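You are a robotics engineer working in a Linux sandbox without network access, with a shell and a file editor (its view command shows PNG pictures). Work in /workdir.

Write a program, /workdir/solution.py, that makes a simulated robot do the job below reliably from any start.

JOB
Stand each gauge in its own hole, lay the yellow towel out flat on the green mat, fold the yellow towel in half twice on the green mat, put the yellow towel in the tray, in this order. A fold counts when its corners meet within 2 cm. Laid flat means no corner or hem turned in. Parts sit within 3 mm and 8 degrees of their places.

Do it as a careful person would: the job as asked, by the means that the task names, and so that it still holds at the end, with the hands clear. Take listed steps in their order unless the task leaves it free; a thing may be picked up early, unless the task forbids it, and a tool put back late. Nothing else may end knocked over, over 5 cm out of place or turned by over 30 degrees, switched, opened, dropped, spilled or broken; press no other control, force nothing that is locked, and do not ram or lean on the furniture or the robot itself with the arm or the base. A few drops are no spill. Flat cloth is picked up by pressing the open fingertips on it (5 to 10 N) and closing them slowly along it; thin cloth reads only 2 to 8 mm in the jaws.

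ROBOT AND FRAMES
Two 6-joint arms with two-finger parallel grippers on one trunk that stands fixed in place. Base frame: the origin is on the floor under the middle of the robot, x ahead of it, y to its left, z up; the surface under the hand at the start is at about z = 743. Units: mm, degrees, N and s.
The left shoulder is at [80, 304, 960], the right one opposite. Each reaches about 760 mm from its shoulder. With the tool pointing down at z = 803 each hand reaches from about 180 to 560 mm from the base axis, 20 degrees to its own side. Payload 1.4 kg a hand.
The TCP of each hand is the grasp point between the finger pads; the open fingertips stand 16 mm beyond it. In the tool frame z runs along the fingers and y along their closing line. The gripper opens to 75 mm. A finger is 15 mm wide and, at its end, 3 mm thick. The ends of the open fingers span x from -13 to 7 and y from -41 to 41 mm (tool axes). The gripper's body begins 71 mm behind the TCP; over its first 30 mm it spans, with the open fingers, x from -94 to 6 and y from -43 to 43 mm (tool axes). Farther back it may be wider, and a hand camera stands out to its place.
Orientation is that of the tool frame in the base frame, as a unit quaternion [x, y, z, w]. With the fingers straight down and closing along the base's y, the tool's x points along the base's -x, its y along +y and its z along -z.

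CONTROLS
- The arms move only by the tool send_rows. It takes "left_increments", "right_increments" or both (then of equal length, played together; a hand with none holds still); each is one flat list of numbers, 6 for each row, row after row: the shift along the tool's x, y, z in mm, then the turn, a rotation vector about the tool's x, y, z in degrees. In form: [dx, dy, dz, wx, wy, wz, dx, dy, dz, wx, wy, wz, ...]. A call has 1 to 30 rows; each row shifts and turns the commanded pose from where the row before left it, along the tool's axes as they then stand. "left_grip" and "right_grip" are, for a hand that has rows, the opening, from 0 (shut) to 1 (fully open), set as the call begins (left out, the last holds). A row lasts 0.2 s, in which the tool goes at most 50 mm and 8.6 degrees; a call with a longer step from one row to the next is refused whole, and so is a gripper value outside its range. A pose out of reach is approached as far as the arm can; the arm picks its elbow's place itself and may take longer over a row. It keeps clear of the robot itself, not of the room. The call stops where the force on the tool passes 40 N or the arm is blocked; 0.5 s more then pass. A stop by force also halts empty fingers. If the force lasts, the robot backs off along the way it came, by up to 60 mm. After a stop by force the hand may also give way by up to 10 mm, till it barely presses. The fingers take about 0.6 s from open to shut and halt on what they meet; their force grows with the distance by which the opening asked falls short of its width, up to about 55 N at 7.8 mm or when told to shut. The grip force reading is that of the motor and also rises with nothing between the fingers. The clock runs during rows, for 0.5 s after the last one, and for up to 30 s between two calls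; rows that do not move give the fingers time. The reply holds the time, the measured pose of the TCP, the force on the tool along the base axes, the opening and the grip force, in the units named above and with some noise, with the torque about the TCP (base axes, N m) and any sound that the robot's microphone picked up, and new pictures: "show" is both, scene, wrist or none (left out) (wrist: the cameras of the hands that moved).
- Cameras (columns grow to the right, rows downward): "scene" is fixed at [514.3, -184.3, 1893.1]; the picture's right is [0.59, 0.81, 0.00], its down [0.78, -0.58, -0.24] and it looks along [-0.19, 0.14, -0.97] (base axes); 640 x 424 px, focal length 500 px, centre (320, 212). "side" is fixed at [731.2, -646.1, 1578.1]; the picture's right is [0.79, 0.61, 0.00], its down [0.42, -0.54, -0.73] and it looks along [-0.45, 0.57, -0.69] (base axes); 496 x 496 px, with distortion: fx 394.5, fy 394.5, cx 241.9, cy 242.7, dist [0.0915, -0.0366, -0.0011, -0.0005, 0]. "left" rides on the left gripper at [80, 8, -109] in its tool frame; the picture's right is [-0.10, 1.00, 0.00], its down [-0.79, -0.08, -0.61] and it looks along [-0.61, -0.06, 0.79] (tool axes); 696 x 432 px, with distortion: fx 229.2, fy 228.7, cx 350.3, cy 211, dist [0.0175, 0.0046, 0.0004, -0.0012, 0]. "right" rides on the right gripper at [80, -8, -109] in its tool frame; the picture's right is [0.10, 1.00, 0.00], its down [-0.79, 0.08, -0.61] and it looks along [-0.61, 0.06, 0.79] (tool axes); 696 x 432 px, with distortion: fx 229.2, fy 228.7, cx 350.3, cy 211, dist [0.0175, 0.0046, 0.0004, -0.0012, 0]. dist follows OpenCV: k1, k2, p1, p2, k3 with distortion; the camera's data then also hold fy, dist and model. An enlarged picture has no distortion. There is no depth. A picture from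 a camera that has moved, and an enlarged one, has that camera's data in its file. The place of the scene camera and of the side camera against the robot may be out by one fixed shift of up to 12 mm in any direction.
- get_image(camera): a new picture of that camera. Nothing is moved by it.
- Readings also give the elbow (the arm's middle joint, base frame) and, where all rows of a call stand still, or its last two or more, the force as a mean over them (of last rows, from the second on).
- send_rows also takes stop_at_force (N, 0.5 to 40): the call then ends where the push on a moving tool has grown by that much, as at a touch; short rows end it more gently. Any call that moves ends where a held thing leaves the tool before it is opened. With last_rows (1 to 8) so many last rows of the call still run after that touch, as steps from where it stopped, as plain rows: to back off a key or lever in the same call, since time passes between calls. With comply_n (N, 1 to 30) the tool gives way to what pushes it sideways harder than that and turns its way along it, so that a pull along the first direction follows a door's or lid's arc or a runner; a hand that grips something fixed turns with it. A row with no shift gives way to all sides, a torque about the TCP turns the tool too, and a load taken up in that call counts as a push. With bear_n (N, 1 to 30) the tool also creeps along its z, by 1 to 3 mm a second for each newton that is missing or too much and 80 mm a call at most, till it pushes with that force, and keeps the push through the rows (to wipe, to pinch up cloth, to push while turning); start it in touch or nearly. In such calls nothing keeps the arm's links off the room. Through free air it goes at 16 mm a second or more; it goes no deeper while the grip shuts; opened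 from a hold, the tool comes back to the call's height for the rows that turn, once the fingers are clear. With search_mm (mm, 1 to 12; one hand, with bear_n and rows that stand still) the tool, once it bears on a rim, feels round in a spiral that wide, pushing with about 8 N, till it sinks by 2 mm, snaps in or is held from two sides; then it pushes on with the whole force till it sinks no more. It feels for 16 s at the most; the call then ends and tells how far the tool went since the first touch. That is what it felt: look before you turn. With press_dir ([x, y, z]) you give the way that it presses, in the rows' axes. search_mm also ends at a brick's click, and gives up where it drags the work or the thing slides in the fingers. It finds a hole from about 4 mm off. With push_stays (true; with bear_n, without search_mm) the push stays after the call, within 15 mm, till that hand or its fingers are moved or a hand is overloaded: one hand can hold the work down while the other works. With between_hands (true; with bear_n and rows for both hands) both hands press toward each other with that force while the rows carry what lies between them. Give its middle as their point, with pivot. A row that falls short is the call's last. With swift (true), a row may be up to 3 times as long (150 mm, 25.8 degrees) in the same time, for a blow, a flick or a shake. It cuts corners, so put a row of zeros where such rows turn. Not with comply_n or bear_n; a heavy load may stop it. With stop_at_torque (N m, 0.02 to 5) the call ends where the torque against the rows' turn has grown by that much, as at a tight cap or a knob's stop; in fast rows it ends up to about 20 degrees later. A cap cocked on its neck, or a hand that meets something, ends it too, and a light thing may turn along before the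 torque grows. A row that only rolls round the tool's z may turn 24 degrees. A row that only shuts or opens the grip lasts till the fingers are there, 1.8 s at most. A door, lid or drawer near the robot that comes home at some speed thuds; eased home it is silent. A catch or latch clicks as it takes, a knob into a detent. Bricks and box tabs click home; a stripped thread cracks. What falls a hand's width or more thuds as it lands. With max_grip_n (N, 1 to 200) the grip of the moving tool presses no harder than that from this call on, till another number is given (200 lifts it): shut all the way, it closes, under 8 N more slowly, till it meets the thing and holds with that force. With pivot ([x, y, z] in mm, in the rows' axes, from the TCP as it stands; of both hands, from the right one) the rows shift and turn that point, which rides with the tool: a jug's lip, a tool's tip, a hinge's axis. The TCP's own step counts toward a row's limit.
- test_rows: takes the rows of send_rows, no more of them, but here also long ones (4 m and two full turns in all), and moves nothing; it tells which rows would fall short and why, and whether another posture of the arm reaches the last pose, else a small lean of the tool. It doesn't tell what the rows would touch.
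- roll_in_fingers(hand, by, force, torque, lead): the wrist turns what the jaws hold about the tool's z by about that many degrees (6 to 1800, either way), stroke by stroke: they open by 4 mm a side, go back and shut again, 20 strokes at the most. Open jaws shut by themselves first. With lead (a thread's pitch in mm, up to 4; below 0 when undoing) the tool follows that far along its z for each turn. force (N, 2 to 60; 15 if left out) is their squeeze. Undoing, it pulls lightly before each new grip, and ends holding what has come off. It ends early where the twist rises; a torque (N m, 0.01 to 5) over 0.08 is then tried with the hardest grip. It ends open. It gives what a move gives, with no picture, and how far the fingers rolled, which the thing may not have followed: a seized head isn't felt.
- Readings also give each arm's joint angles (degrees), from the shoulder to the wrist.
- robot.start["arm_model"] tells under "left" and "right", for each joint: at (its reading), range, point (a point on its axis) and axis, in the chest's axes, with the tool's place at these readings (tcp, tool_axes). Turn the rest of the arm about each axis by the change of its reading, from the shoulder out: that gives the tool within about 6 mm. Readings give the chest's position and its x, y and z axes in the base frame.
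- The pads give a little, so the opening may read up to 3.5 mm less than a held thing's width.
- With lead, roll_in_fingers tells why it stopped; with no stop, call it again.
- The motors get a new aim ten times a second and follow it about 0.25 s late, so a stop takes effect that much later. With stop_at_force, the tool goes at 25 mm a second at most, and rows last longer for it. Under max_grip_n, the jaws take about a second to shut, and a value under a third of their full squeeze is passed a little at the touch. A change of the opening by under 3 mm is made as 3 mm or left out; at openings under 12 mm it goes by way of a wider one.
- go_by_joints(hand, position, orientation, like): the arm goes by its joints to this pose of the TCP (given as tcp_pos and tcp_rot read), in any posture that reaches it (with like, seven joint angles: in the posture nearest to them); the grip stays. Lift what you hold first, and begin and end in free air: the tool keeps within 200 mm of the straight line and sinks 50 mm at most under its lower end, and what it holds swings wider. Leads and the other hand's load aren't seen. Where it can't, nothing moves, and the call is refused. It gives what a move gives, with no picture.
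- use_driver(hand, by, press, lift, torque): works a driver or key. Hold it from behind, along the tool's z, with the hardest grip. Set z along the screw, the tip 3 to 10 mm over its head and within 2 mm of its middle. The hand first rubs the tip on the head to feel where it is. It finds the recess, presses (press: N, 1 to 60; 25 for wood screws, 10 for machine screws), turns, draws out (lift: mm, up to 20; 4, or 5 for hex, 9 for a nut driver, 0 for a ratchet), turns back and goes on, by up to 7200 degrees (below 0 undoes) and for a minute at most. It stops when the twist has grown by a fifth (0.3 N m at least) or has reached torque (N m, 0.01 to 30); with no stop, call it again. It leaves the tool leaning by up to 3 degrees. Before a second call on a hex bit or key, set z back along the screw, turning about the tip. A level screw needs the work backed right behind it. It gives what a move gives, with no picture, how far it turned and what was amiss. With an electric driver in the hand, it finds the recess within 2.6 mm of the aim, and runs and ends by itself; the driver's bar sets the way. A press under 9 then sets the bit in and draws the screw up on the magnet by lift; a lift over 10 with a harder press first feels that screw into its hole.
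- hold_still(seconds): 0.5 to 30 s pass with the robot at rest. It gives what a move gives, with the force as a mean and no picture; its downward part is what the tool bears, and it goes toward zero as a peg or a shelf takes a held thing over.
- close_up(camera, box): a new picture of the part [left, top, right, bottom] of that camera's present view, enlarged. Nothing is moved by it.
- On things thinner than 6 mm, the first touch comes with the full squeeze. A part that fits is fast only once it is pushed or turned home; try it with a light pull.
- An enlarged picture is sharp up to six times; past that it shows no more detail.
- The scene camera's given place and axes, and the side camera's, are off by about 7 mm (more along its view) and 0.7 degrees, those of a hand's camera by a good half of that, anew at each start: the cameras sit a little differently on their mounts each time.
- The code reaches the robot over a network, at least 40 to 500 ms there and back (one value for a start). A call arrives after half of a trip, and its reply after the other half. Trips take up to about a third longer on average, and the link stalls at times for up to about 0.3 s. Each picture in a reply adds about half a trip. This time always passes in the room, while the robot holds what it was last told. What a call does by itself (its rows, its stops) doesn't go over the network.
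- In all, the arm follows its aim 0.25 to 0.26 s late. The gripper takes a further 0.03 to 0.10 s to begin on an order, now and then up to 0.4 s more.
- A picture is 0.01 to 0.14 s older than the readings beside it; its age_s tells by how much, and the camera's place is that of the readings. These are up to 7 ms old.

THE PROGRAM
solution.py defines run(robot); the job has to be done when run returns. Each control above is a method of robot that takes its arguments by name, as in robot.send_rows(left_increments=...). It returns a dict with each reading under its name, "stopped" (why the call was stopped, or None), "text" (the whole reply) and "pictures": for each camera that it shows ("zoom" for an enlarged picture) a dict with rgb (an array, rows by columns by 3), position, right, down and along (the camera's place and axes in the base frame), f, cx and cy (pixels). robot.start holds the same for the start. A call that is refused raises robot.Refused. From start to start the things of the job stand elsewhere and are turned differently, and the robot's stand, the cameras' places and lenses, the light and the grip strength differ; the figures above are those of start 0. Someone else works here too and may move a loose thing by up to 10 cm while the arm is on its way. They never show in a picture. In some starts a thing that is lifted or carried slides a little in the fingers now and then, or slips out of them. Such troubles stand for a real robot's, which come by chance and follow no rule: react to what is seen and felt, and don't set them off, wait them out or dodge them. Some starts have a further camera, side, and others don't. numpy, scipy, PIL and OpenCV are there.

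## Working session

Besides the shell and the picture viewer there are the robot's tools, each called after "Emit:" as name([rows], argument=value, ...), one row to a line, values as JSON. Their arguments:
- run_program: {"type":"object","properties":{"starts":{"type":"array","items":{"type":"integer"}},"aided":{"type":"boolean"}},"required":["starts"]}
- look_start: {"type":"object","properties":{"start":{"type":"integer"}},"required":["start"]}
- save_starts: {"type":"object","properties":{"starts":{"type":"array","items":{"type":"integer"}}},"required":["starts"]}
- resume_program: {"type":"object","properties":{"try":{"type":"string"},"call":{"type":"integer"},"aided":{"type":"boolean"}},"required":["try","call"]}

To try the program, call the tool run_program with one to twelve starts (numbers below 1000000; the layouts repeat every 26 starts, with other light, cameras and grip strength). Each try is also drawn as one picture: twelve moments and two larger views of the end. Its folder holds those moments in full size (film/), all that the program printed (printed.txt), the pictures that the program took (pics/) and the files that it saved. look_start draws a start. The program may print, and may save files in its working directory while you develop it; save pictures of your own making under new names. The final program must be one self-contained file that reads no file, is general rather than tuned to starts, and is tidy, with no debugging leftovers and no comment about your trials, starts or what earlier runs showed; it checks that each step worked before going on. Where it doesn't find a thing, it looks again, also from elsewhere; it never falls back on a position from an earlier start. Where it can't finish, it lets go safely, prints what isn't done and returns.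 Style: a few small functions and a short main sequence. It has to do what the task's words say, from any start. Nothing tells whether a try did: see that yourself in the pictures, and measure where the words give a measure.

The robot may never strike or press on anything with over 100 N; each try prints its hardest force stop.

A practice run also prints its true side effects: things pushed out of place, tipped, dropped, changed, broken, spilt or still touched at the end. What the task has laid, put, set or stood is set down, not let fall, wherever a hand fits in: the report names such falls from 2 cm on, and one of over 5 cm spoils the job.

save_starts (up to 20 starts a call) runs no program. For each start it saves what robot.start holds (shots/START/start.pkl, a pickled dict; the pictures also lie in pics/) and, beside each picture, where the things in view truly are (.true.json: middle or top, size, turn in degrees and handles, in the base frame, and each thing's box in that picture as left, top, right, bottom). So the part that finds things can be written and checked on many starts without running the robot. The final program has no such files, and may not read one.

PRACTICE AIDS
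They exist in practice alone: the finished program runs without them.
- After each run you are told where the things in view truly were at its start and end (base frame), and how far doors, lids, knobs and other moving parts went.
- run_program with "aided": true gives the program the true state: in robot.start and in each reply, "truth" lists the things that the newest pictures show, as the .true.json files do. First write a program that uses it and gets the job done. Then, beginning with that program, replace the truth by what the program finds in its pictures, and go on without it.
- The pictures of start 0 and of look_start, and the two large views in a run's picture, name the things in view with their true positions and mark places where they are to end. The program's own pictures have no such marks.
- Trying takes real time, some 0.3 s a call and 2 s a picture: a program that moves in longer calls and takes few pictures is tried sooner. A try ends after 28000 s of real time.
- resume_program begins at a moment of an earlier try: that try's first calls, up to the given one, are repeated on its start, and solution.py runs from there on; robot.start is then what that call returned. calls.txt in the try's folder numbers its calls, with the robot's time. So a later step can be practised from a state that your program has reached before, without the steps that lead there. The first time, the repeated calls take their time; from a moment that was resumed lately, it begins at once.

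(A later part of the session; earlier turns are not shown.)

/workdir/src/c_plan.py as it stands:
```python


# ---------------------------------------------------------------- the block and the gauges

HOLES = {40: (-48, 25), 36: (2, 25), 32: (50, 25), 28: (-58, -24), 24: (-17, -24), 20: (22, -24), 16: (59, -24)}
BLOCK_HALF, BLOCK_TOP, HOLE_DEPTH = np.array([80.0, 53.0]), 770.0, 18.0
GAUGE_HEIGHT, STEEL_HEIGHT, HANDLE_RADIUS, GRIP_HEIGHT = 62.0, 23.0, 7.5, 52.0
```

```bash
cd /workdir && cat src/h_hold.py
```

```text
# ---------------------------------------------------------------- handling cloth

TIP = np.array([3.0, 0.0, 16.0])
OPENING, BEYOND_HEM, SQUEEZE = 44.0, 7.5, 20.0  # of a pinch: the jaws' opening, the outer finger's place, the force


def tip(arm):
    return apply(arm.pose, TIP)


def tip_pose(p, yaw, tilt, roll=0.0, spin=0.0):
    return tool(p, yaw, tilt) @ frame(R=rot(x=roll) @ rot(z=-spin)) @ frame(-TIP)


def holding(arm, p, yaw, least=0, lean=0.0, spin=0.0):
    """The pose with the fingertips at p and the least tilt that the arm takes with ease."""
    poses = [carried(tip_pose(p, yaw, tilt, 0, spin), outward(arm), 0, 0, lean) for tilt in range(least, 95, 5)]
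    return max(poses, key=lambda T: min(arm.margin(T), 7))


def limbs(arm, T):
    """Balls that cover the hand and the forearm at this pose."""
    q, wrist = arm.joints(T), apply(T, WRIST_IN_TOOL)
    elbow = arm.base + np.r_[(SHOULDER_OUT + UPPER_ARM * toward(q[1])[1]) * toward(q[0]), UPPER_ARM * toward(q[1])[0]]
    joint = apply(frame(wrist, rot(z=q[0]) @ rot(y=q[1] + q[2] + q[3] - 180)), WRIST_DROP * UP)
    forearm = [np.r_[joint + t * (elbow - joint), 78] for t in np.linspace(0, 1, 6)]
    return np.vstack([np.c_[apply(T, HAND[:, :3]), HAND[:, 3]], forearm])


def apart(poses):
    """The least gap between the two arms."""
    a, b = [limbs(arm, T) for arm, T in poses.items()]
    return (dist(a[:, None, :3], b[:, :3]) - a[:, None, 3] - b[:, 3]).min()


def obstacles(rig):
    """The robot's beam, the block with its gauges, and the tray's walls."""
    walls = [(rig.tray @ flat(*(side * axis * TRAY_HALF), 0), (1 - axis) * TRAY_HALF, 4, TRAY_RIM)
             for axis in np.eye(2) for side in (1, -1)]
    return walls + [BEAM[:2] + (12, 892), (rig.block, BLOCK_HALF, 0, BLOCK_TOP + GAUGE_HEIGHT - HOLE_DEPTH)]


def carried(T, way, ahead, up, lean=0.0):
    """The pose with the fingertips moved on that way and up, and the hand leaning ahead of them."""
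    p = apply(T, TIP)
    return frame(p + level(ahead * way, up), rot(*level(lean * normal(way), 0))) @ frame(-p) @ T


def reach_pose(rig, arm, p, yaw, roll=0.0, then=(), least=0):
    """The pose, with its worth, in which the fingertips best get to p on the mat and are then carried on."""
    def option(tilt):
        T = tip_pose(level(p, MAT_Z), yaw, tilt, roll)
        poses = [T, shifted(T, 40 * UP)] + [carried(T, *step) for step in then]
        worth = min(arm.margin(*poses) - 2, 6)
        return (worth if worth < -6 else min(worth, *(3 * clearance(U, things) - 18 for U in poses))) - tilt / 10, T

    things = obstacles(rig)
    return max(map(option, range(least, 60, 5)), key=first)


def hover(rig, towel, poses, opening):
    """Brings the open fingertips close over the cloth, and makes sure that it is still there."""
    rig.swing({arm: above(arm, T, T[2, 3] + 85) for arm, T in poses.items()}, rest=1,
              grips=dict.fromkeys(poses, opening))
    rig.move({arm: [shifted(T, 20 * UP)] for arm, T in poses.items()}, 100, rest=1)
    if towel is not None and towel.has_moved(rig):
        raise Failed("the towel is no longer where it was seen")


def press(rig, poses, force):
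    """Sets the fingertips on the mat, or on the cloth that lies there."""
    rig.move({arm: [shifted(T, 8 * UP)] for arm, T in poses.items()}, 40, rest=1)
    for load, depth in ((0.5, 0), (force / 2, 1), (force, 2)):
        for arm in poses:
            arm.load = -load
        rig.move({arm: [shifted(T, -depth * UP)] for arm, T in poses.items()}, 15, pressing=True, rest=0)


def has_cloth(arm):
    return 0.5 < arm.width < 30


def shut_on_cloth(rig, arms, rows):
    """Shuts the jaws, and waits till they have come to rest on the cloth."""
    for _ in range(5):
        before = [arm.width for arm in arms]
        rig.grip(dict.fromkeys(arms, 0), rows, max_grip_n=SQUEEZE)
        rows = 2
        if all(arm.width < 3.5 or abs(arm.width - width) < 0.6 for arm, width in zip(arms, before)):
            break
    for arm in arms:
        arm.load = 0.0
    OUT(' shut', before, [arm.width for arm in arms])  #D


def pinch(rig, towel, poses):
    """Presses the open fingertips on the cloth and gathers it into the jaws. A hand that misses tries farther in."""
    hover(rig, towel, poses, OPENING)
    for _ in range(3):
        press(rig, poses, 7.0)
        shut_on_cloth(rig, poses, 8)
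        poses = {arm: carried(T, unit(towel.middle - T[:2, 3]), 5, 0) for arm, T in poses.items()
                 if not 1.2 < arm.width < 14}
        if not poses:
            return
        OUT('AGAIN', [arm.width for arm in poses])  #D
        rig.grip(dict.fromkeys(poses, 30), 2)
        rig.move({arm: [shifted(T, 25 * UP)] for arm, T in poses.items()}, 60, grips=dict.fromkeys(poses, OPENING))
    raise Failed("the fingers missed the towel")


def lift(rig, arms, by, speed=120):
    """Raises the fingertips, the hands leaning back as far as their reach demands."""
    routes = {}
    for arm in arms:
        poses = [carried(arm.pose, toward(arm.bearing(arm.at)), 0, by, -lean) for lean in range(0, 30, 4)]
        arm.load, routes[arm] = 0.0, [max(poses, key=lambda T: min(arm.margin(T), 6))]
    rig.move(routes, speed, rest=0)


def release(rig, arms):
    rig.grip(dict.fromkeys(arms, 40), 2)
    lift(rig, arms, 70)


def put_down(rig):
    """After any trouble: lowers onto the mat whatever cloth is still held, and takes the hands off it."""
    for arm in rig.arms:
        arm.load = 0.0
    holders = [arm for arm in rig.arms if has_cloth(arm) and tip(arm)[2] > MAT_Z + 50]
    low = [arm for arm in rig.arms if arm not in holders and tip(arm)[2] < MAT_Z + 70]
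    if low:
        release(rig, low)
    if len(holders) == 1:
        rig.swing({arm: parked(arm) for arm in rig.arms if arm not in holders})
        trail_by_one(rig, holders[0])
    elif holders:
        lay_by_two(rig, 1)


def easiest(rig, routes):
    """Of the routes, each (arm, poses), the key of the first that is taken with ease, else of the best."""
    def ease(arm, poses):
        return min(arm.margin(*poses), 6, *(clearance(T, things) / 2 for T in poses))

    things = obstacles(rig)[-2:]
    best = max(routes, key=lambda key: ease(*routes[key]))
    OUT(' easiest', routes[best][0].name, [k for k in np.atleast_1d(np.array(best, object)) if not isinstance(k, Arm)], ease(*routes[best]))  #D
    if ease(*routes[best]) < -5:
        raise Failed("the towel is out of reach")
    return best


# ---------------------------------------------------------------- laying the towel out

def room_across(rig, half, gap=85):
    """The y nearest to the robot's middle at which cloth of this half width lies on the mat, clear of the block."""
    left = min(rig.mat[1] + MAT_HALF, apply(rig.block, rectangle(BLOCK_HALF, 0))[:, 1].min())
    least = rig.mat[1] - MAT_HALF + half + 15
    return max(min(0, left - half - gap), least)


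def pinch_poses(rig, arm, hem, inward):
    """Poses for a pinch at the hem, the outer finger a little lower and beyond it; each with its worth."""
    p, options = hem + (OPENING / 2 - BEYOND_HEM) * inward, []
    for way, turn, least in product((1, -1), (0, 15, -15, 30, -30), (0, 30)):
        worth, T = reach_pose(rig, arm, p, heading(inward) + 90 * way + turn, 3.0 * way, least=least)
        options.append((worth - abs(turn) / 12, T, way))
    return [option for option in options if option[0] > -6]


def pair_worth(towel, a, b):
    """How well the towel is likely to hang open from two corners: best from the ends of a long hem that lie clean."""
    def near(length, to):
        return np.exp(-((length - to) / 40) ** 2)

    span, (length, bend) = dist(a.at, b.at), min(towel.edge(a, b), towel.edge(b, a))
    plain, clean, spread = np.clip((45 - bend) / 20, 0, 1), np.clip([a.worth, b.worth], -3, 2), towel.open > 0.92
    long = max(0.75 * near(span, LONG - 20), plain * near(length, LONG - 15)) * (7.5 if spread or clean.min() > -1 else 5.5)
    short = plain * near(length, SHORT - 10) * (-3 if spread else 6.5)
    return clean.sum() + long + short + span / 300 - 5 * (span > LONG + 25)


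def outward(arm):
    """The way in which this arm's near corner points when the towel lies flat."""
    return unit(np.array([-1.0, arm.side]))


def both_at(rig, x, y, z, span, turn, lean=0.0):
    """Poses for two hands that hold a hem. One that took its corner the wrong way round is turned the other way."""
    poses = {}
    for arm in rig.arms:
        p = x, y + arm.side * span / 2, z
        if arm.wrong_way:
            poses[arm] = holding(arm, p, arm.bearing(p), spin=np.clip(115 * arm.wrong_way - arm.bearing(p), -100, 100))
        else:
            poses[arm] = holding(arm, p, -turn * arm.side, 25 * (turn > 0 and span < 290), lean)
    return poses


def both_along(rig, points):
    poses = [both_at(rig, *point) for point in points]
    return {arm: [pose[arm] for pose in poses] for arm in rig.arms}


def lifted(rig, span, way):
    """Where the hands hold the towel up for stretching: x, y, z, their distance, and how far they are turned in."""
    return 400, room_across(rig, LONG / 2) / 2, 1000, max(span - 10, 200), 40 if way > 0 else 10


def passes(start, end):
    """Whether the arms keep clear of each other when they swing from these poses to those."""
    joints = {arm: (arm.joints(start[arm]), arm.joints(end[arm])) for arm in start}
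    return all(apart({arm: arm.true_pose(a + t * (b - a), arm.errors) for arm, (a, b) in joints.items()}) > 20
               for t in np.linspace(0, 1, 8))


def plan_pair(rig, towel, corners, poses):
    """The best two corners to take: the hands' poses, and the way to trail the towel (1 is away from the robot)."""
    options, now = [], {arm: arm.pose for arm in rig.arms}
    for a, b in permutations(corners, 2):
        worth, way = pair_worth(towel, a, b), -1 if cross(b.at - a.at, towel.middle - a.at) > 0 else 1
        for (ease, A, left_way), (also, B, right_way) in product(poses[rig.left, a], poses[rig.right, b]):
            wrong = left_way < 0, right_way > 0
            ease, also = ease - 2 * wrong[0], also - 2 * wrong[1]
            options.append((worth + min(ease, also) / 4 + (ease + also) / 16, {rig.left: A, rig.right: B}, way, wrong))
    for worth, both, way, wrong in sorted(options, key=first, reverse=True)[:1500]:
        if worth > -2 and apart(both) > 20 and passes(now, both):
            rig.left.wrong_way, rig.right.wrong_way = way * wrong[0], -way * wrong[1]
            span = dist(*(T[:3, 3] for T in both.values())) - 10
            if passes(both, both_at(rig, *lifted(rig, span, way))):
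                OUT('PAIR', worth, [TRUE_CORNER(T) for T in both.values()], way, 'corners', 'wrong', [arm.wrong_way for arm in rig.arms])  #D
                return both, way
    return None, 1


def stretch(rig, way):
    """Lifts the towel and draws the hands apart till it holds them back. Gives their distance then."""
    x, y, z, span, turn = lifted(rig, dist(tip(rig.left), tip(rig.right)), way)
    rig.swing(both_at(rig, x, y, z, span, turn), degrees=6, pressing=True)
    for span in np.arange(min(span + 20, 460), 480, 25):
        rig.move(both_along(rig, [(x, y, z, span, turn)]), 80, pressing=True, rest=1)
        reached = dist(tip(rig.left), tip(rig.right))
        if span - reached > 14:
            break
    return max(reached - 4, 195)


def lay_points(rig, span, way):
    """The course of two hands that lay the hanging towel down, trailing it over the mat."""
    hang = np.interp(span, (230, 310, 370, 410), (LONG, SHORT, SHORT, 230)) - 27
    near = max(rig.mat[0] - MAT_HALF + 15, 285) if hang < 300 else max(rig.mat[0] - MAT_HALF - 10, 255)
    start, end = (near - 25, near + hang) if way > 0 else (near + hang + 55, near + 27)
    y = room_across(rig, span / 2 + 25)
    OUT(' LAY', span, hang, way, y)  #D
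    return [(start, y, MAT_Z + hang + 35, span, 45 * (way > 0))] + [
        (start + t * (end - start), y, MAT_Z + max((1 - 1.08 * t) * hang + 15, 14), span, 45 * way * max(way, t))
        for t in np.linspace(0.1, 1, 10)]


def lay_along(rig, points):
    rig.swing(both_at(rig, *points[0]), degrees=6, pressing=True)
    rig.move(both_along(rig, points[1:]), 130, pressing=True)
    OUT(' laid', [tip(a) for a in rig.arms], [a.width for a in rig.arms])  #D


def lay_by_two(rig, way):
    """Stretches the towel between the hands and lays it down."""
    lay_along(rig, lay_points(rig, stretch(rig, way), way))
    release(rig, rig.arms)


def trail_by_one(rig, arm):
    """Lets the towel hang from one hand and lays it down across the mat."""
    x, y = max(rig.mat[0] - MAT_HALF + 130, 380), room_across(rig, 215)
    route = [(x, y - arm.side * (170 - 370 * t), 1180 - min(t * 450, 420)) for t in np.linspace(0, 1, 10)]
    route = [holding(arm, p, arm.bearing(p)) for p in route]
    rig.swing({arm: route[0]}, degrees=6)
    rig.move({arm: route[1:]}, 150)
    release(rig, [arm])


def plan_one(rig, towel, poses):
    """The best pose for one hand to take a corner, or else any part of the outline."""
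    options = [(min(corner.worth, 2) + ease / 4, arm, T) for (arm, corner), some in poses.items() for ease, T, _ in some]
    options = options or [(ease, arm, T) for arm in rig.arms for p in towel.rim[::100]
                          for ease, T, _ in pinch_poses(rig, arm, p, unit(towel.middle - p))]
    if not options:
        raise Failed("the towel is out of reach")
    OUT('ONE', [TRUE_CORNER(max(options, key=first)[2])])  #D
    return dict([max(options, key=first)[1:]])


def turn_over(rig, towel, sheet):
    """Takes the far corners and lays the towel on its other face, so that what was tucked under comes on top."""
    poses = {}
    for arm, k in ((rig.left, 2), (rig.right, 1)):
        hem = sheet.tips[k] + np.clip(sheet.short[k] - 4, 1, 6) * sheet.outward[k]
        options = [option for option in pinch_poses(rig, arm, hem, -sheet.outward[k]) if option[2] == arm.side]
        if not options:
            return False
        poses[arm] = max(options, key=first)[1]
        arm.wrong_way = 0
    OUT('TURN', [TRUE_CORNER(T) for T in poses.values()], damage())  #D
    pinch(rig, towel, poses)
    lift(rig, poses, 45, 80)
    points = lay_points(rig, stretch(rig, 1), -1)
    lay_along(rig, [(x + 352 - points[-1][0], y, z, span, min(45 + 10 * k, 120), 0.3 * k ** 2)
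                    for k, (x, y, z, span, _) in enumerate(points)])
    rig.grip(dict.fromkeys(rig.arms, 22), 1)
    rig.move({arm: [carried(arm.pose, outward(arm), 40, *step) for step in ((0, 0), (60, -15))] for arm in rig.arms},
             80, rest=0)
    return True


def straighten(rig, towel, sheet, k):
    """Takes a corner that stands up by its very tip and folds it over and back, which undoes its crease."""
    arm, out = rig.left if k > 1 else rig.right, sheet.outward[k]
    over = (-15, 25, 0), (-55, 48, 0), (-100, 32, 10), (-120, 3, 22)
    p = sheet.corners[k] - (sheet.short[k] + 4) * out
    options = [(worth - abs(turn) / 4, T) for way, turn in product((1, -1), (0, 15, -15)) for worth, T in [
        reach_pose(rig, arm, p, heading(out) - 90 * way + turn, 3.0 * way, [(out, *step) for step in over])]]
    worth, T = max(options, key=first)
    if worth < -6:
        return
    T = shifted(T, (2.5 + 3 * np.hypot(*T[:2, 2])) * UP)
    OUT('STRAIGHTEN', k, (0,), int(worth), 'tilt', int(np.degrees(np.arccos(-T[2, 2]))), int(np.degrees(T[:2, 2] @ out)), TRUE_CORNER(T), damage())  #D
    hover(rig, towel, {arm: T}, OPENING)
    rig.move({arm: [T]}, 40, rest=1)
    rig.settle({arm: T})
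    shut_on_cloth(rig, [arm], 7)
    OUT(' width', arm.width, tip(arm)[2] - MAT_Z)  #D
    if arm.width > 0.2:
        rig.move({arm: [carried(T, out, *step) for step in over]}, 90, pressing=True, rest=1)
        OUT(' over', arm.width, tip(arm)[2] - MAT_Z); OUT('  ', damage())  #D
        rig.move({arm: [carried(T, out, *step) for step in over[-2::-1] + ((-4, 16),)]}, 90, rest=1)
    release(rig, [arm])
    MID(rig)  #D


class Spreader:
    """Works the towel toward lying flat, and keeps from making the same try over and over."""

    def __init__(self, folded=False):
        self.folded, self.doubted, self.chance = folded, [], np.random.default_rng()
        self.lays, self.turns, self.curable, self.straightened = 0, 0, 0.0, False

    def is_flat(self, rig, towel):
        sheet, slack = Sheet(towel, (SHORT, LONG)), min(max(self.turns - 1, 0), 3)
        worst = max(sheet.short.max(), 1.5 - sheet.off.min())
        return self.straightened and in_place(rig, sheet) and towel.open > 0.985 - slack / 300 and worst < 9 + slack

    def work(self, rig, towel):
        """A towel that is nearly flat is turned over, and then its corners are straightened while that helps."""
        sheet = Sheet(towel, (SHORT, LONG))
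        corners = np.flatnonzero(sheet.short > 8) if self.straightened else range(4)
        worst, curable, self.curable, self.straightened = sheet.short.max(), self.curable, 0.0, False
        if towel.open > 0.92 and abs(sheet.yaw) < 20 and worst < 35 and np.abs(sheet.off).max() < 30:
            if worst < curable and len(corners) and in_place(rig, sheet):
                for k in corners:
                    straighten(rig, towel, sheet, k)
                    towel = None
                self.curable, self.straightened = worst - 3, True
                return
            self.turns += 1
            if self.turns % 4 and turn_over(rig, towel, sheet):
                self.curable = np.inf
                return
        self.lays += 1
        self.lay_anew(rig, towel)
        self.curable = 9.0

    def lay_anew(self, rig, towel):
        """Lays the towel down anew: by two corners if such show, else by one."""
        for corner in towel.corners:
            corner.worth = min(corner.worth, 2.5) - sum(doubt for doubt, p in self.doubted if dist(corner.at, p) < 40)
            corner.worth += self.chance.normal(0, np.clip((self.lays - 4) / 4, 0, 1.5))
        corners = sorted(towel.corners, key=lambda corner: -corner.worth)[:7]
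        poses = {(arm, corner): pinch_poses(rig, arm, corner.at, corner.inward) for arm in rig.arms for corner in corners}
        both, way = (None, 1) if self.folded else plan_pair(rig, towel, corners, poses)
        both = both or plan_one(rig, towel, poses)
        self.doubted += [(1.5, apply(T, TIP)[:2]) for T in both.values()]
        pinch(rig, towel, both)
        lift(rig, both, 45, 80)
        self.folded, self.doubted = False, []
        if len(both) == 1:
            return trail_by_one(rig, *both)
        lay_by_two(rig, way)
        self.doubted = [(1.0, tip(arm)[:2]) for arm in rig.arms]


def on_mat(rig, points):
    return np.abs(apply(inv(flat(*rig.mat)), level(points, 0))[:, :2]).max() < MAT_HALF + 3


def in_place(rig, sheet):
    """Whether the towel lies on the mat with its long hems across, within reach for folding."""
    return on_mat(rig, sheet.corners) and abs(sheet.yaw) < 20 and 370 < sheet.middle[0] < 510
```

```bash
cd /workdir && cat src/dev.py src/y0.py src/y4.py src/z9.py src/z8.py
```

```text
import pickle, time
np.set_printoptions(precision=1, suppress=True, linewidth=200)
LOG = []
NOW = {}
def DEBUG(*a):
    print('[%s]' % NOW.get('t'), *[round(float(x), 2) if isinstance(x, (float, np.floating)) else x for x in a], flush=True)
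class Spy:
    def __init__(s, robot):
        s.r = robot; s.start = robot.start; s.Refused = robot.Refused; s.n = 0; s.t0 = time.time()
        NOW['truth'] = {t['name']: t for t in robot.start.get('truth') or []}
    def __getattr__(s, name):
        def f(**k):
            r = getattr(s.r, name)(**k); s.n += 1
            if 'time' in r: NOW['reply'] = r
            NOW['t'] = '%d %.0fs' % (s.n, NOW.get('reply', {}).get('time', 0))
            NOW['truth'].update({t['name']: t for t in r.get('truth') or []})
            if r.get('stopped'): DEBUG('STOPPED', r['stopped'])
            for key in r:
                if 'sound' in key or 'heard' in key: DEBUG('NOTE', key, r[key])
            return r
        return f
def KEEP(tag, *things):
    LOG.append((tag, NOW.get('t'), things, dict(NOW.get('truth', {}))))
def DUMP():
    def plain(o):
        if isinstance(o, View):
            d = dict(o.__dict__); d['rgb'] = cv2.imencode('.jpg', o.rgb, [cv2.IMWRITE_JPEG_QUALITY, 97, cv2.IMWRITE_JPEG_SAMPLING_FACTOR, cv2.IMWRITE_JPEG_SAMPLING_FACTOR_444])[1]; d['_view'] = 1; return d
        if isinstance(o, (tuple, list)): return [plain(x) for x in o]
        return o
    pickle.dump(plain(LOG), open('log.pkl', 'wb')); pickle.dump(MOVES, open('moves.pkl', 'wb'))
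def LOAD(run):
    def back(o):
        if isinstance(o, dict) and '_view' in o:
            v = View.__new__(View); v.__dict__.update(o); v.rgb = cv2.imdecode(o['rgb'], 1); return v
        if isinstance(o, list): return [back(x) for x in o]
        return o
    return back(pickle.load(open(run + '/log.pkl', 'rb')))
def run(robot):
    spy = Spy(robot)
    try: main(spy)
    except Exception as e:
        import traceback; print('CRASH', repr(e)[:150], [(f.name, f.lineno) for f in traceback.extract_tb(e.__traceback__)][-3:])
    finally:
        DUMP(); print('real', round(time.time() - spy.t0), 'cpu', round(time.process_time()))
def START():
    import os, re
    return int(re.search(r'start(\d+)', os.getcwd()).group(1))
def RIG(robot):
    """a calibrated rig, from the saved state when resuming"""
    import os
    f = '/workdir/state/%d.pkl' % START()
    if robot.start['time'] > 0.5 and os.path.exists(f):
        rig = pickle.load(open(f, 'rb'))
        R = Rig.__new__(Rig); R.robot = robot
        def view(d): v = View.__new__(View); v.__dict__.update(d); return v
        def arm(d): a = Arm.__new__(Arm); a.__dict__.update(d); a.read(robot.start); a.command = None; a.load = 0.0; a.sag = a.sag * 0; return a
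        R.__dict__.update(rig['rest']); R.plain = {k: view(d) for k, d in rig['plain'].items()}
        R.left, R.right = R.arms = [arm(d) for d in rig['arms']]
        return R
    if robot.start['time'] > 0.5:
        now = robot.start; robot.start = pickle.load(open('/workdir/shots/%d/start.pkl' % START(), 'rb'))
        R = Rig(robot); [a.read(now) for a in R.arms]
    else: R = Rig(robot)
    calibrate(R); SAVE(R)
    return R
def SAVE(R):
    rest = {k: v for k, v in R.__dict__.items() if k not in ('robot', 'left', 'right', 'arms', 'plain')}
    pickle.dump(dict(rest=rest, plain={k: v.__dict__ for k, v in R.plain.items()}, arms=[a.__dict__ for a in R.arms]), open('/workdir/state/%d.pkl' % START(), 'wb'))
MOVES = []
def DEBUG_MOVE(arm, path, rest, pressing):
    if rest and not pressing: MOVES.append((arm.name, np.array(path), arm.q, arm.usual.copy(), (arm.forward(arm.q) - arm.forward(path[-1]))[:3, 3], arm.command, arm.run.copy()))


NAMES = dict(zip('sixteen twenty twenty-four twenty-eight thirty-two thirty-six forty'.split(), range(16, 41, 4)))
def tg(size): return ([t for n, t in NOW['truth'].items() if 'gauge' in n and NAMES[n.split()[0]] == size] + [None])[0]
def truth_block():
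    b = NOW['truth']['oak block']
    return flat(*b['centre'][:2], b['yaw'], 770)
def OUT(*a):
    print('[%s]' % NOW.get('t'), *[round(float(x), 2) if isinstance(x, (float, np.floating)) else x for x in a], file=open('out.txt', 'a'))
def tfoot(s):
    t = tg(s); return np.r_[t['centre'][:2], t['centre'][2] - 31]
def TRUE_BLOCK(B):
    if 'oak block' not in NOW['truth']: return ''
    T = truth_block(); return 'err %s %.1f' % (B[:3, 3] - T[:3, 3], wrap(heading(B[:, 0]) - heading(T[:, 0])))
def TRUE_GAUGE(size, G):
    if not tg(size): return ''
    return 'err %s tilt %s' % (apply(G, 31 * UP) - tg(size)['centre'], tg(size)['tilt'])
def TRUE_BOTH(size, B, G, arm):
    ax = rot(z=90 - heading(arm.pose[:, 1])); s = 'foot %s lean %s' % (ax @ (G[:3, 3] - apply(B, np.r_[HOLES[size], 0])), np.degrees(ax @ G[:3, 2])[:2])
    if not tg(size): return s
    tr = np.array(tg(size)['centre']) - apply(truth_block(), np.r_[HOLES[size], 0]) - G[:3, 2] * 31
    return s + ' true %s tilt %s' % (ax @ tr, tg(size)['tilt'])
def TRUE_DEPTH(size):
    return 801 - tg(size)['centre'][2] if tg(size) else ''
BACK = 3; ROUNDS = 7


def TC():
    t = NOW['truth'].get('yellow towel'); return None if t is None else np.array(t['own_corners'])
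def TRUE_TOWEL(towel):
    C = TC()
    if C is None: return OUT('TOWEL', towel.open)
    OUT('TOWEL', towel.open, NOW['truth']['yellow towel']['lies_open'], C.astype(int).tolist(), [int(dist(C[i], C[(i + 1) % 4])) for i in range(4)])
def TRUE_CORNER(T):
    C = TC()
    if C is None: return ''
    d = dist(C[:, :2], apply(T, TIP)[:2]); return 'c%d:%.0f' % (d.argmin(), d.min())
def TRUTH(rig, tag):
    if TC() is not None: rig.look('scene'); OUT(' ' + tag, TC().astype(int).tolist())
def SHEET(sheet):
    C = TC(); more = ''
    if C is not None:
        near = [C[dist(C[:, :2], c).argmin()] for c in sheet.corners]
        more = 'true in %s z %s' % (np.array([int((c - n[:2]) @ o) for c, n, o in zip(sheet.corners, near, sheet.outward)]), np.array([int(n[2] - 744) for n in near]))
    OUT(' sheet', sheet.middle.astype(int), int(sheet.yaw), 'short', sheet.short.astype(int), 'blunt', sheet.blunt.astype(int), 'off', int(sheet.off.min()), int(sheet.off.max()), more)
def MEET():
    C = TC()
    if C is None: return ''
    return {'%d%d' % (i, j): (int(dist(C[i], C[j])), (C[i] - C[j]).astype(int).tolist()) for i in range(4) for j in range(i) if dist(C[i], C[j]) < 100}
def tipview(rig, arm, tag='tip', r=45):
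    KEEP(tag, '%.1f' % arm.width, rig.look(arm.name, apply(arm.pose, np.array([[0, -r, 16], [0, r, 16], [0, 0, -25]]))))
def side_look(rig, p, hang, r=150):
    KEEP('hang', rig.look('side' if 'side' in rig.fixed else 'scene', np.array([np.r_[p + d, z] for d in ((-r, -r), (r, r), (r, -r), (-r, r)) for z in (743, 743 + hang)])))
def TRUE_TRAY(T):
    t = NOW['truth'].get('tray')
    return '' if t is None else 'err %s' % (T[:2, 3] - np.array(t.get('top', t.get('centre')))[:2])
def POP():
    L = open('/workdir/queue.txt').read().splitlines(); open('/workdir/queue.txt', 'w').write('\n'.join(L[1:]))
    return eval(L[0]) if L and L[0].strip() else {}

P = dict(dx=6, dy=9, xoff=8, depth=24, ahead=8)
def TRUE_AT(F):
    C = TC()
    if C is None: return ''
    return apply(inv(F), C[np.argsort(dist(C[:, :2], F[:2, 3]))[:2]])[:, :2].astype(int).tolist()
def MARK(tag, rig, yaw=None):
    if TC() is None: return
    if rig: rig.look('scene')
    C = TC()
    if yaw is not None: P['yaw'] = yaw
    if dist(C[:, None], C).max() > 300: P['m'] = np.argsort(-C[:, 1])[:2]
    if 'm' not in P: P['m'] = np.argsort(C[:, 2])[:2]
    m = C[P['m']].mean(0); D = (C - m * (1, 1, 0) - (0, 0, 744)) @ rot(z=P.get('yaw', 0))
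    order = sorted(P['m'], key=lambda k: C[k, 2]); order += sorted(set(range(4)) - set(order), key=lambda k: C[k, 2])
    OUT(tag, 'max', int(dist(C[:, None], C).max()), D[order].astype(int).tolist(), m[:2].astype(int), rig.right.width if rig else '')

def HELD(rig, arm):
    if TC() is None: return
    p = tip(arm); v = rig.look(arm.name, np.array([np.r_[p[:2] + d, 744] for d in ((-55, -55), (55, 55), (55, -55), (-55, 55))]))
    C = TC(); k = dist(C[:, :2], p[:2]).argmin()
    KEEP('held', 'c%d z%d' % (k, C[k, 2] - 744), v, C[k])
def MID(rig):
    if TC() is None: return
    rig.look('scene'); OUT(' wiped', damage())
def damage():
    C = TC(); ideal = np.array([(-135, -195), (135, -195), (135, 195), (-135, 195)], float)
    best = None
    for s in (1, -1):
        I = ideal * (s, 1)
        f = least_squares(lambda x: (apply(flat(*x), level(I, 0))[:, :2] - C[:, :2]).ravel(), np.r_[C[:, :2].mean(0), heading(C[3] - C[0] + C[2] - C[1]) - 90], loss='soft_l1', f_scale=2)
        if best is None or f.cost < best.cost: best = f
    return np.linalg.norm(best.fun.reshape(4, 2), axis=1).astype(int).tolist(), (C[:, 2] - 744).astype(int).tolist()

TOWEL_ROUNDS = 40
def main(robot):
    P['limit'] = 750; q = POP(); P.update(q); OUT(q)
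    rig = RIG(robot)
    if robot.start['time'] < 1 or P.get('gauges'):
        try: stand_gauges(rig); DEBUG('gauges done')
        except Failed as e: DEBUG('FAILED', e); rig.block = truth_block()
        SAVE(rig)
    else: rig.block = truth_block(); rig.grip({rig.left: None}, 1)
    rig.swing({arm: parked(arm) for arm in rig.arms}); see_tray(rig)
    OUT('TOWEL STAGE')
    lay_fold_and_stow(rig, ['gauges'])

TOWEL_ROUNDS = 40
def main(robot):
    P['limit'] = 620; q = POP(); P.update(q); OUT(q)
    rig = RIG(robot); rig.block = truth_block(); rig.tray = None
    see_tray(rig)
    lay_fold_and_stow(rig, ['gauges'])
```

```bash
cd /workdir && cat t90.py t92.py; cat seq.py
```

```text
import lib,pickle,numpy as np
lib.use('a_core.py','b_calib.py','c_plan.py','d_see.py','e_gauges.py','g_see.py','h_hold.py','i_fold.py','dev.py','y0.py','y4.py')
def load(k):
    rig=pickle.load(open('state/%d.pkl'%k,'rb')); R=Rig.__new__(Rig)
    def arm(d): a=Arm.__new__(Arm); a.__dict__.update(d); return a
    R.__dict__.update(rig['rest']); R.left,R.right=R.arms=[arm(d) for d in rig['arms']]
    R.tray=flat(R.mat[0]-85,R.mat[1]-385,0); R.block=flat(R.mat[0],R.mat[1]+320,0,770); return R
if __name__=='__main__':
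  for s in (1,2,3,4,5,6):
    rig=load(s); y=room_across(rig,210); res=[]
    for k,sg in enumerate([(-1,-1),(1,-1),(1,1),(-1,1)]):
        out=unit(np.array(sg,float)); p=np.array([480,y])+np.multiply(sg,(138,198))-14*out
        arm=rig.left if k>1 else rig.right; far=135
        course=(-15,25),(-0.45*far,0.4*far),(20-far,35),(-far,5)
        w,T=max([reach_pose(rig,arm,p,heading(out)-90*way,3.0*way,[(out,*st) for st in course]) for way in (1,-1)],key=first)
        a,b=apply(T,TIP+(0,22,0)),apply(T,TIP-(0,22,0))
        if (a-b)[:2]@out<0: a,b=b,a
        res.append((int(w),int(np.degrees(np.arccos(-T[2,2]))),round(a[2]-b[2],1)))
    print(s,rig.mat[:2].astype(int),int(y),res)
exec(open('t90.py').read().split("if __name__")[0])
def OUT(*a): pass
for s in (2,3,7,19):
    rig=load(s)
    for way in (1,-1):
      for span in (225,355):
        for wl,wr in ((0,0),(1,0),(0,1)):
            rig.left.wrong_way,rig.right.wrong_way=way*wl,-way*wr
            pts=[lifted(rig,span,way)]+lay_points(rig,span,way); R=both_along(rig,pts)
            low=min((apply(T,HAND[[4,5,10,11,12,13,14,15,16],:3])[:,2]-HAND[[4,5,10,11,12,13,14,15,16],3]).min() for a in R for T in R[a])-MAT_Z
            print(s,way,span,wl,wr,'margin',[int(a.margin(*R[a])) for a in R],'apart',int(min(apart({a:R[a][k] for a in R}) for k in range(len(pts)))),'low',int(low),'clear',int(min(clearance(T,obstacles(rig)) for a in R for T in R[a])))
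import sys,glob,re
for run in sorted(glob.glob('runs/%s_*'%sys.argv[1]),key=lambda r:int(r.split('start')[1])):
    if len(sys.argv)>2 and run.split('start')[1] not in sys.argv[2].split(','): continue
    out=[]
    for l in open(run+'/out.txt'):
        m=re.match(r'\[(\d+) (\d+)s\] *(.*)',l)
        if not m: continue
        t=re.sub(r' +',' ',m.group(3)).replace(', ',',').replace('[ ','[')
        if t.startswith('PAIR'): out.append('P')
        elif t.startswith('ONE'): out.append('O')
        elif t.startswith('TURN'): out.append('T')
        elif t.startswith('WIPE'): out.append('W'+t.split()[1])
        elif t.startswith('STRAIGHTEN'): out.append('S'+t.split()[1])
        elif t.startswith('TROUBLE'): out.append('!'+t[8:22].replace(' ','_'))
        elif t.startswith('FLAT') or t.startswith('DONE'): out.append('*%s@%s*'%(t[:11].split('(')[0].strip(),m.group(2)))
        elif t.startswith('sheet'):
            g=re.search(r'short \[(.*?)\].*off (\S+).*true in \[(.*?)\] z \[(.*?)\]',t)
            if g:
                s,i,z=[list(map(int,g.group(k).split())) for k in (1,3,4)]
                out.append('('+' '.join('%d:%d/%d/z%d'%(k,s[k],i[k],z[k]) for k in range(4) if s[k]>9 or i[k]>12 or z[k]>9)+')')
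    print(run.split('_')[1],' '.join(out))
```

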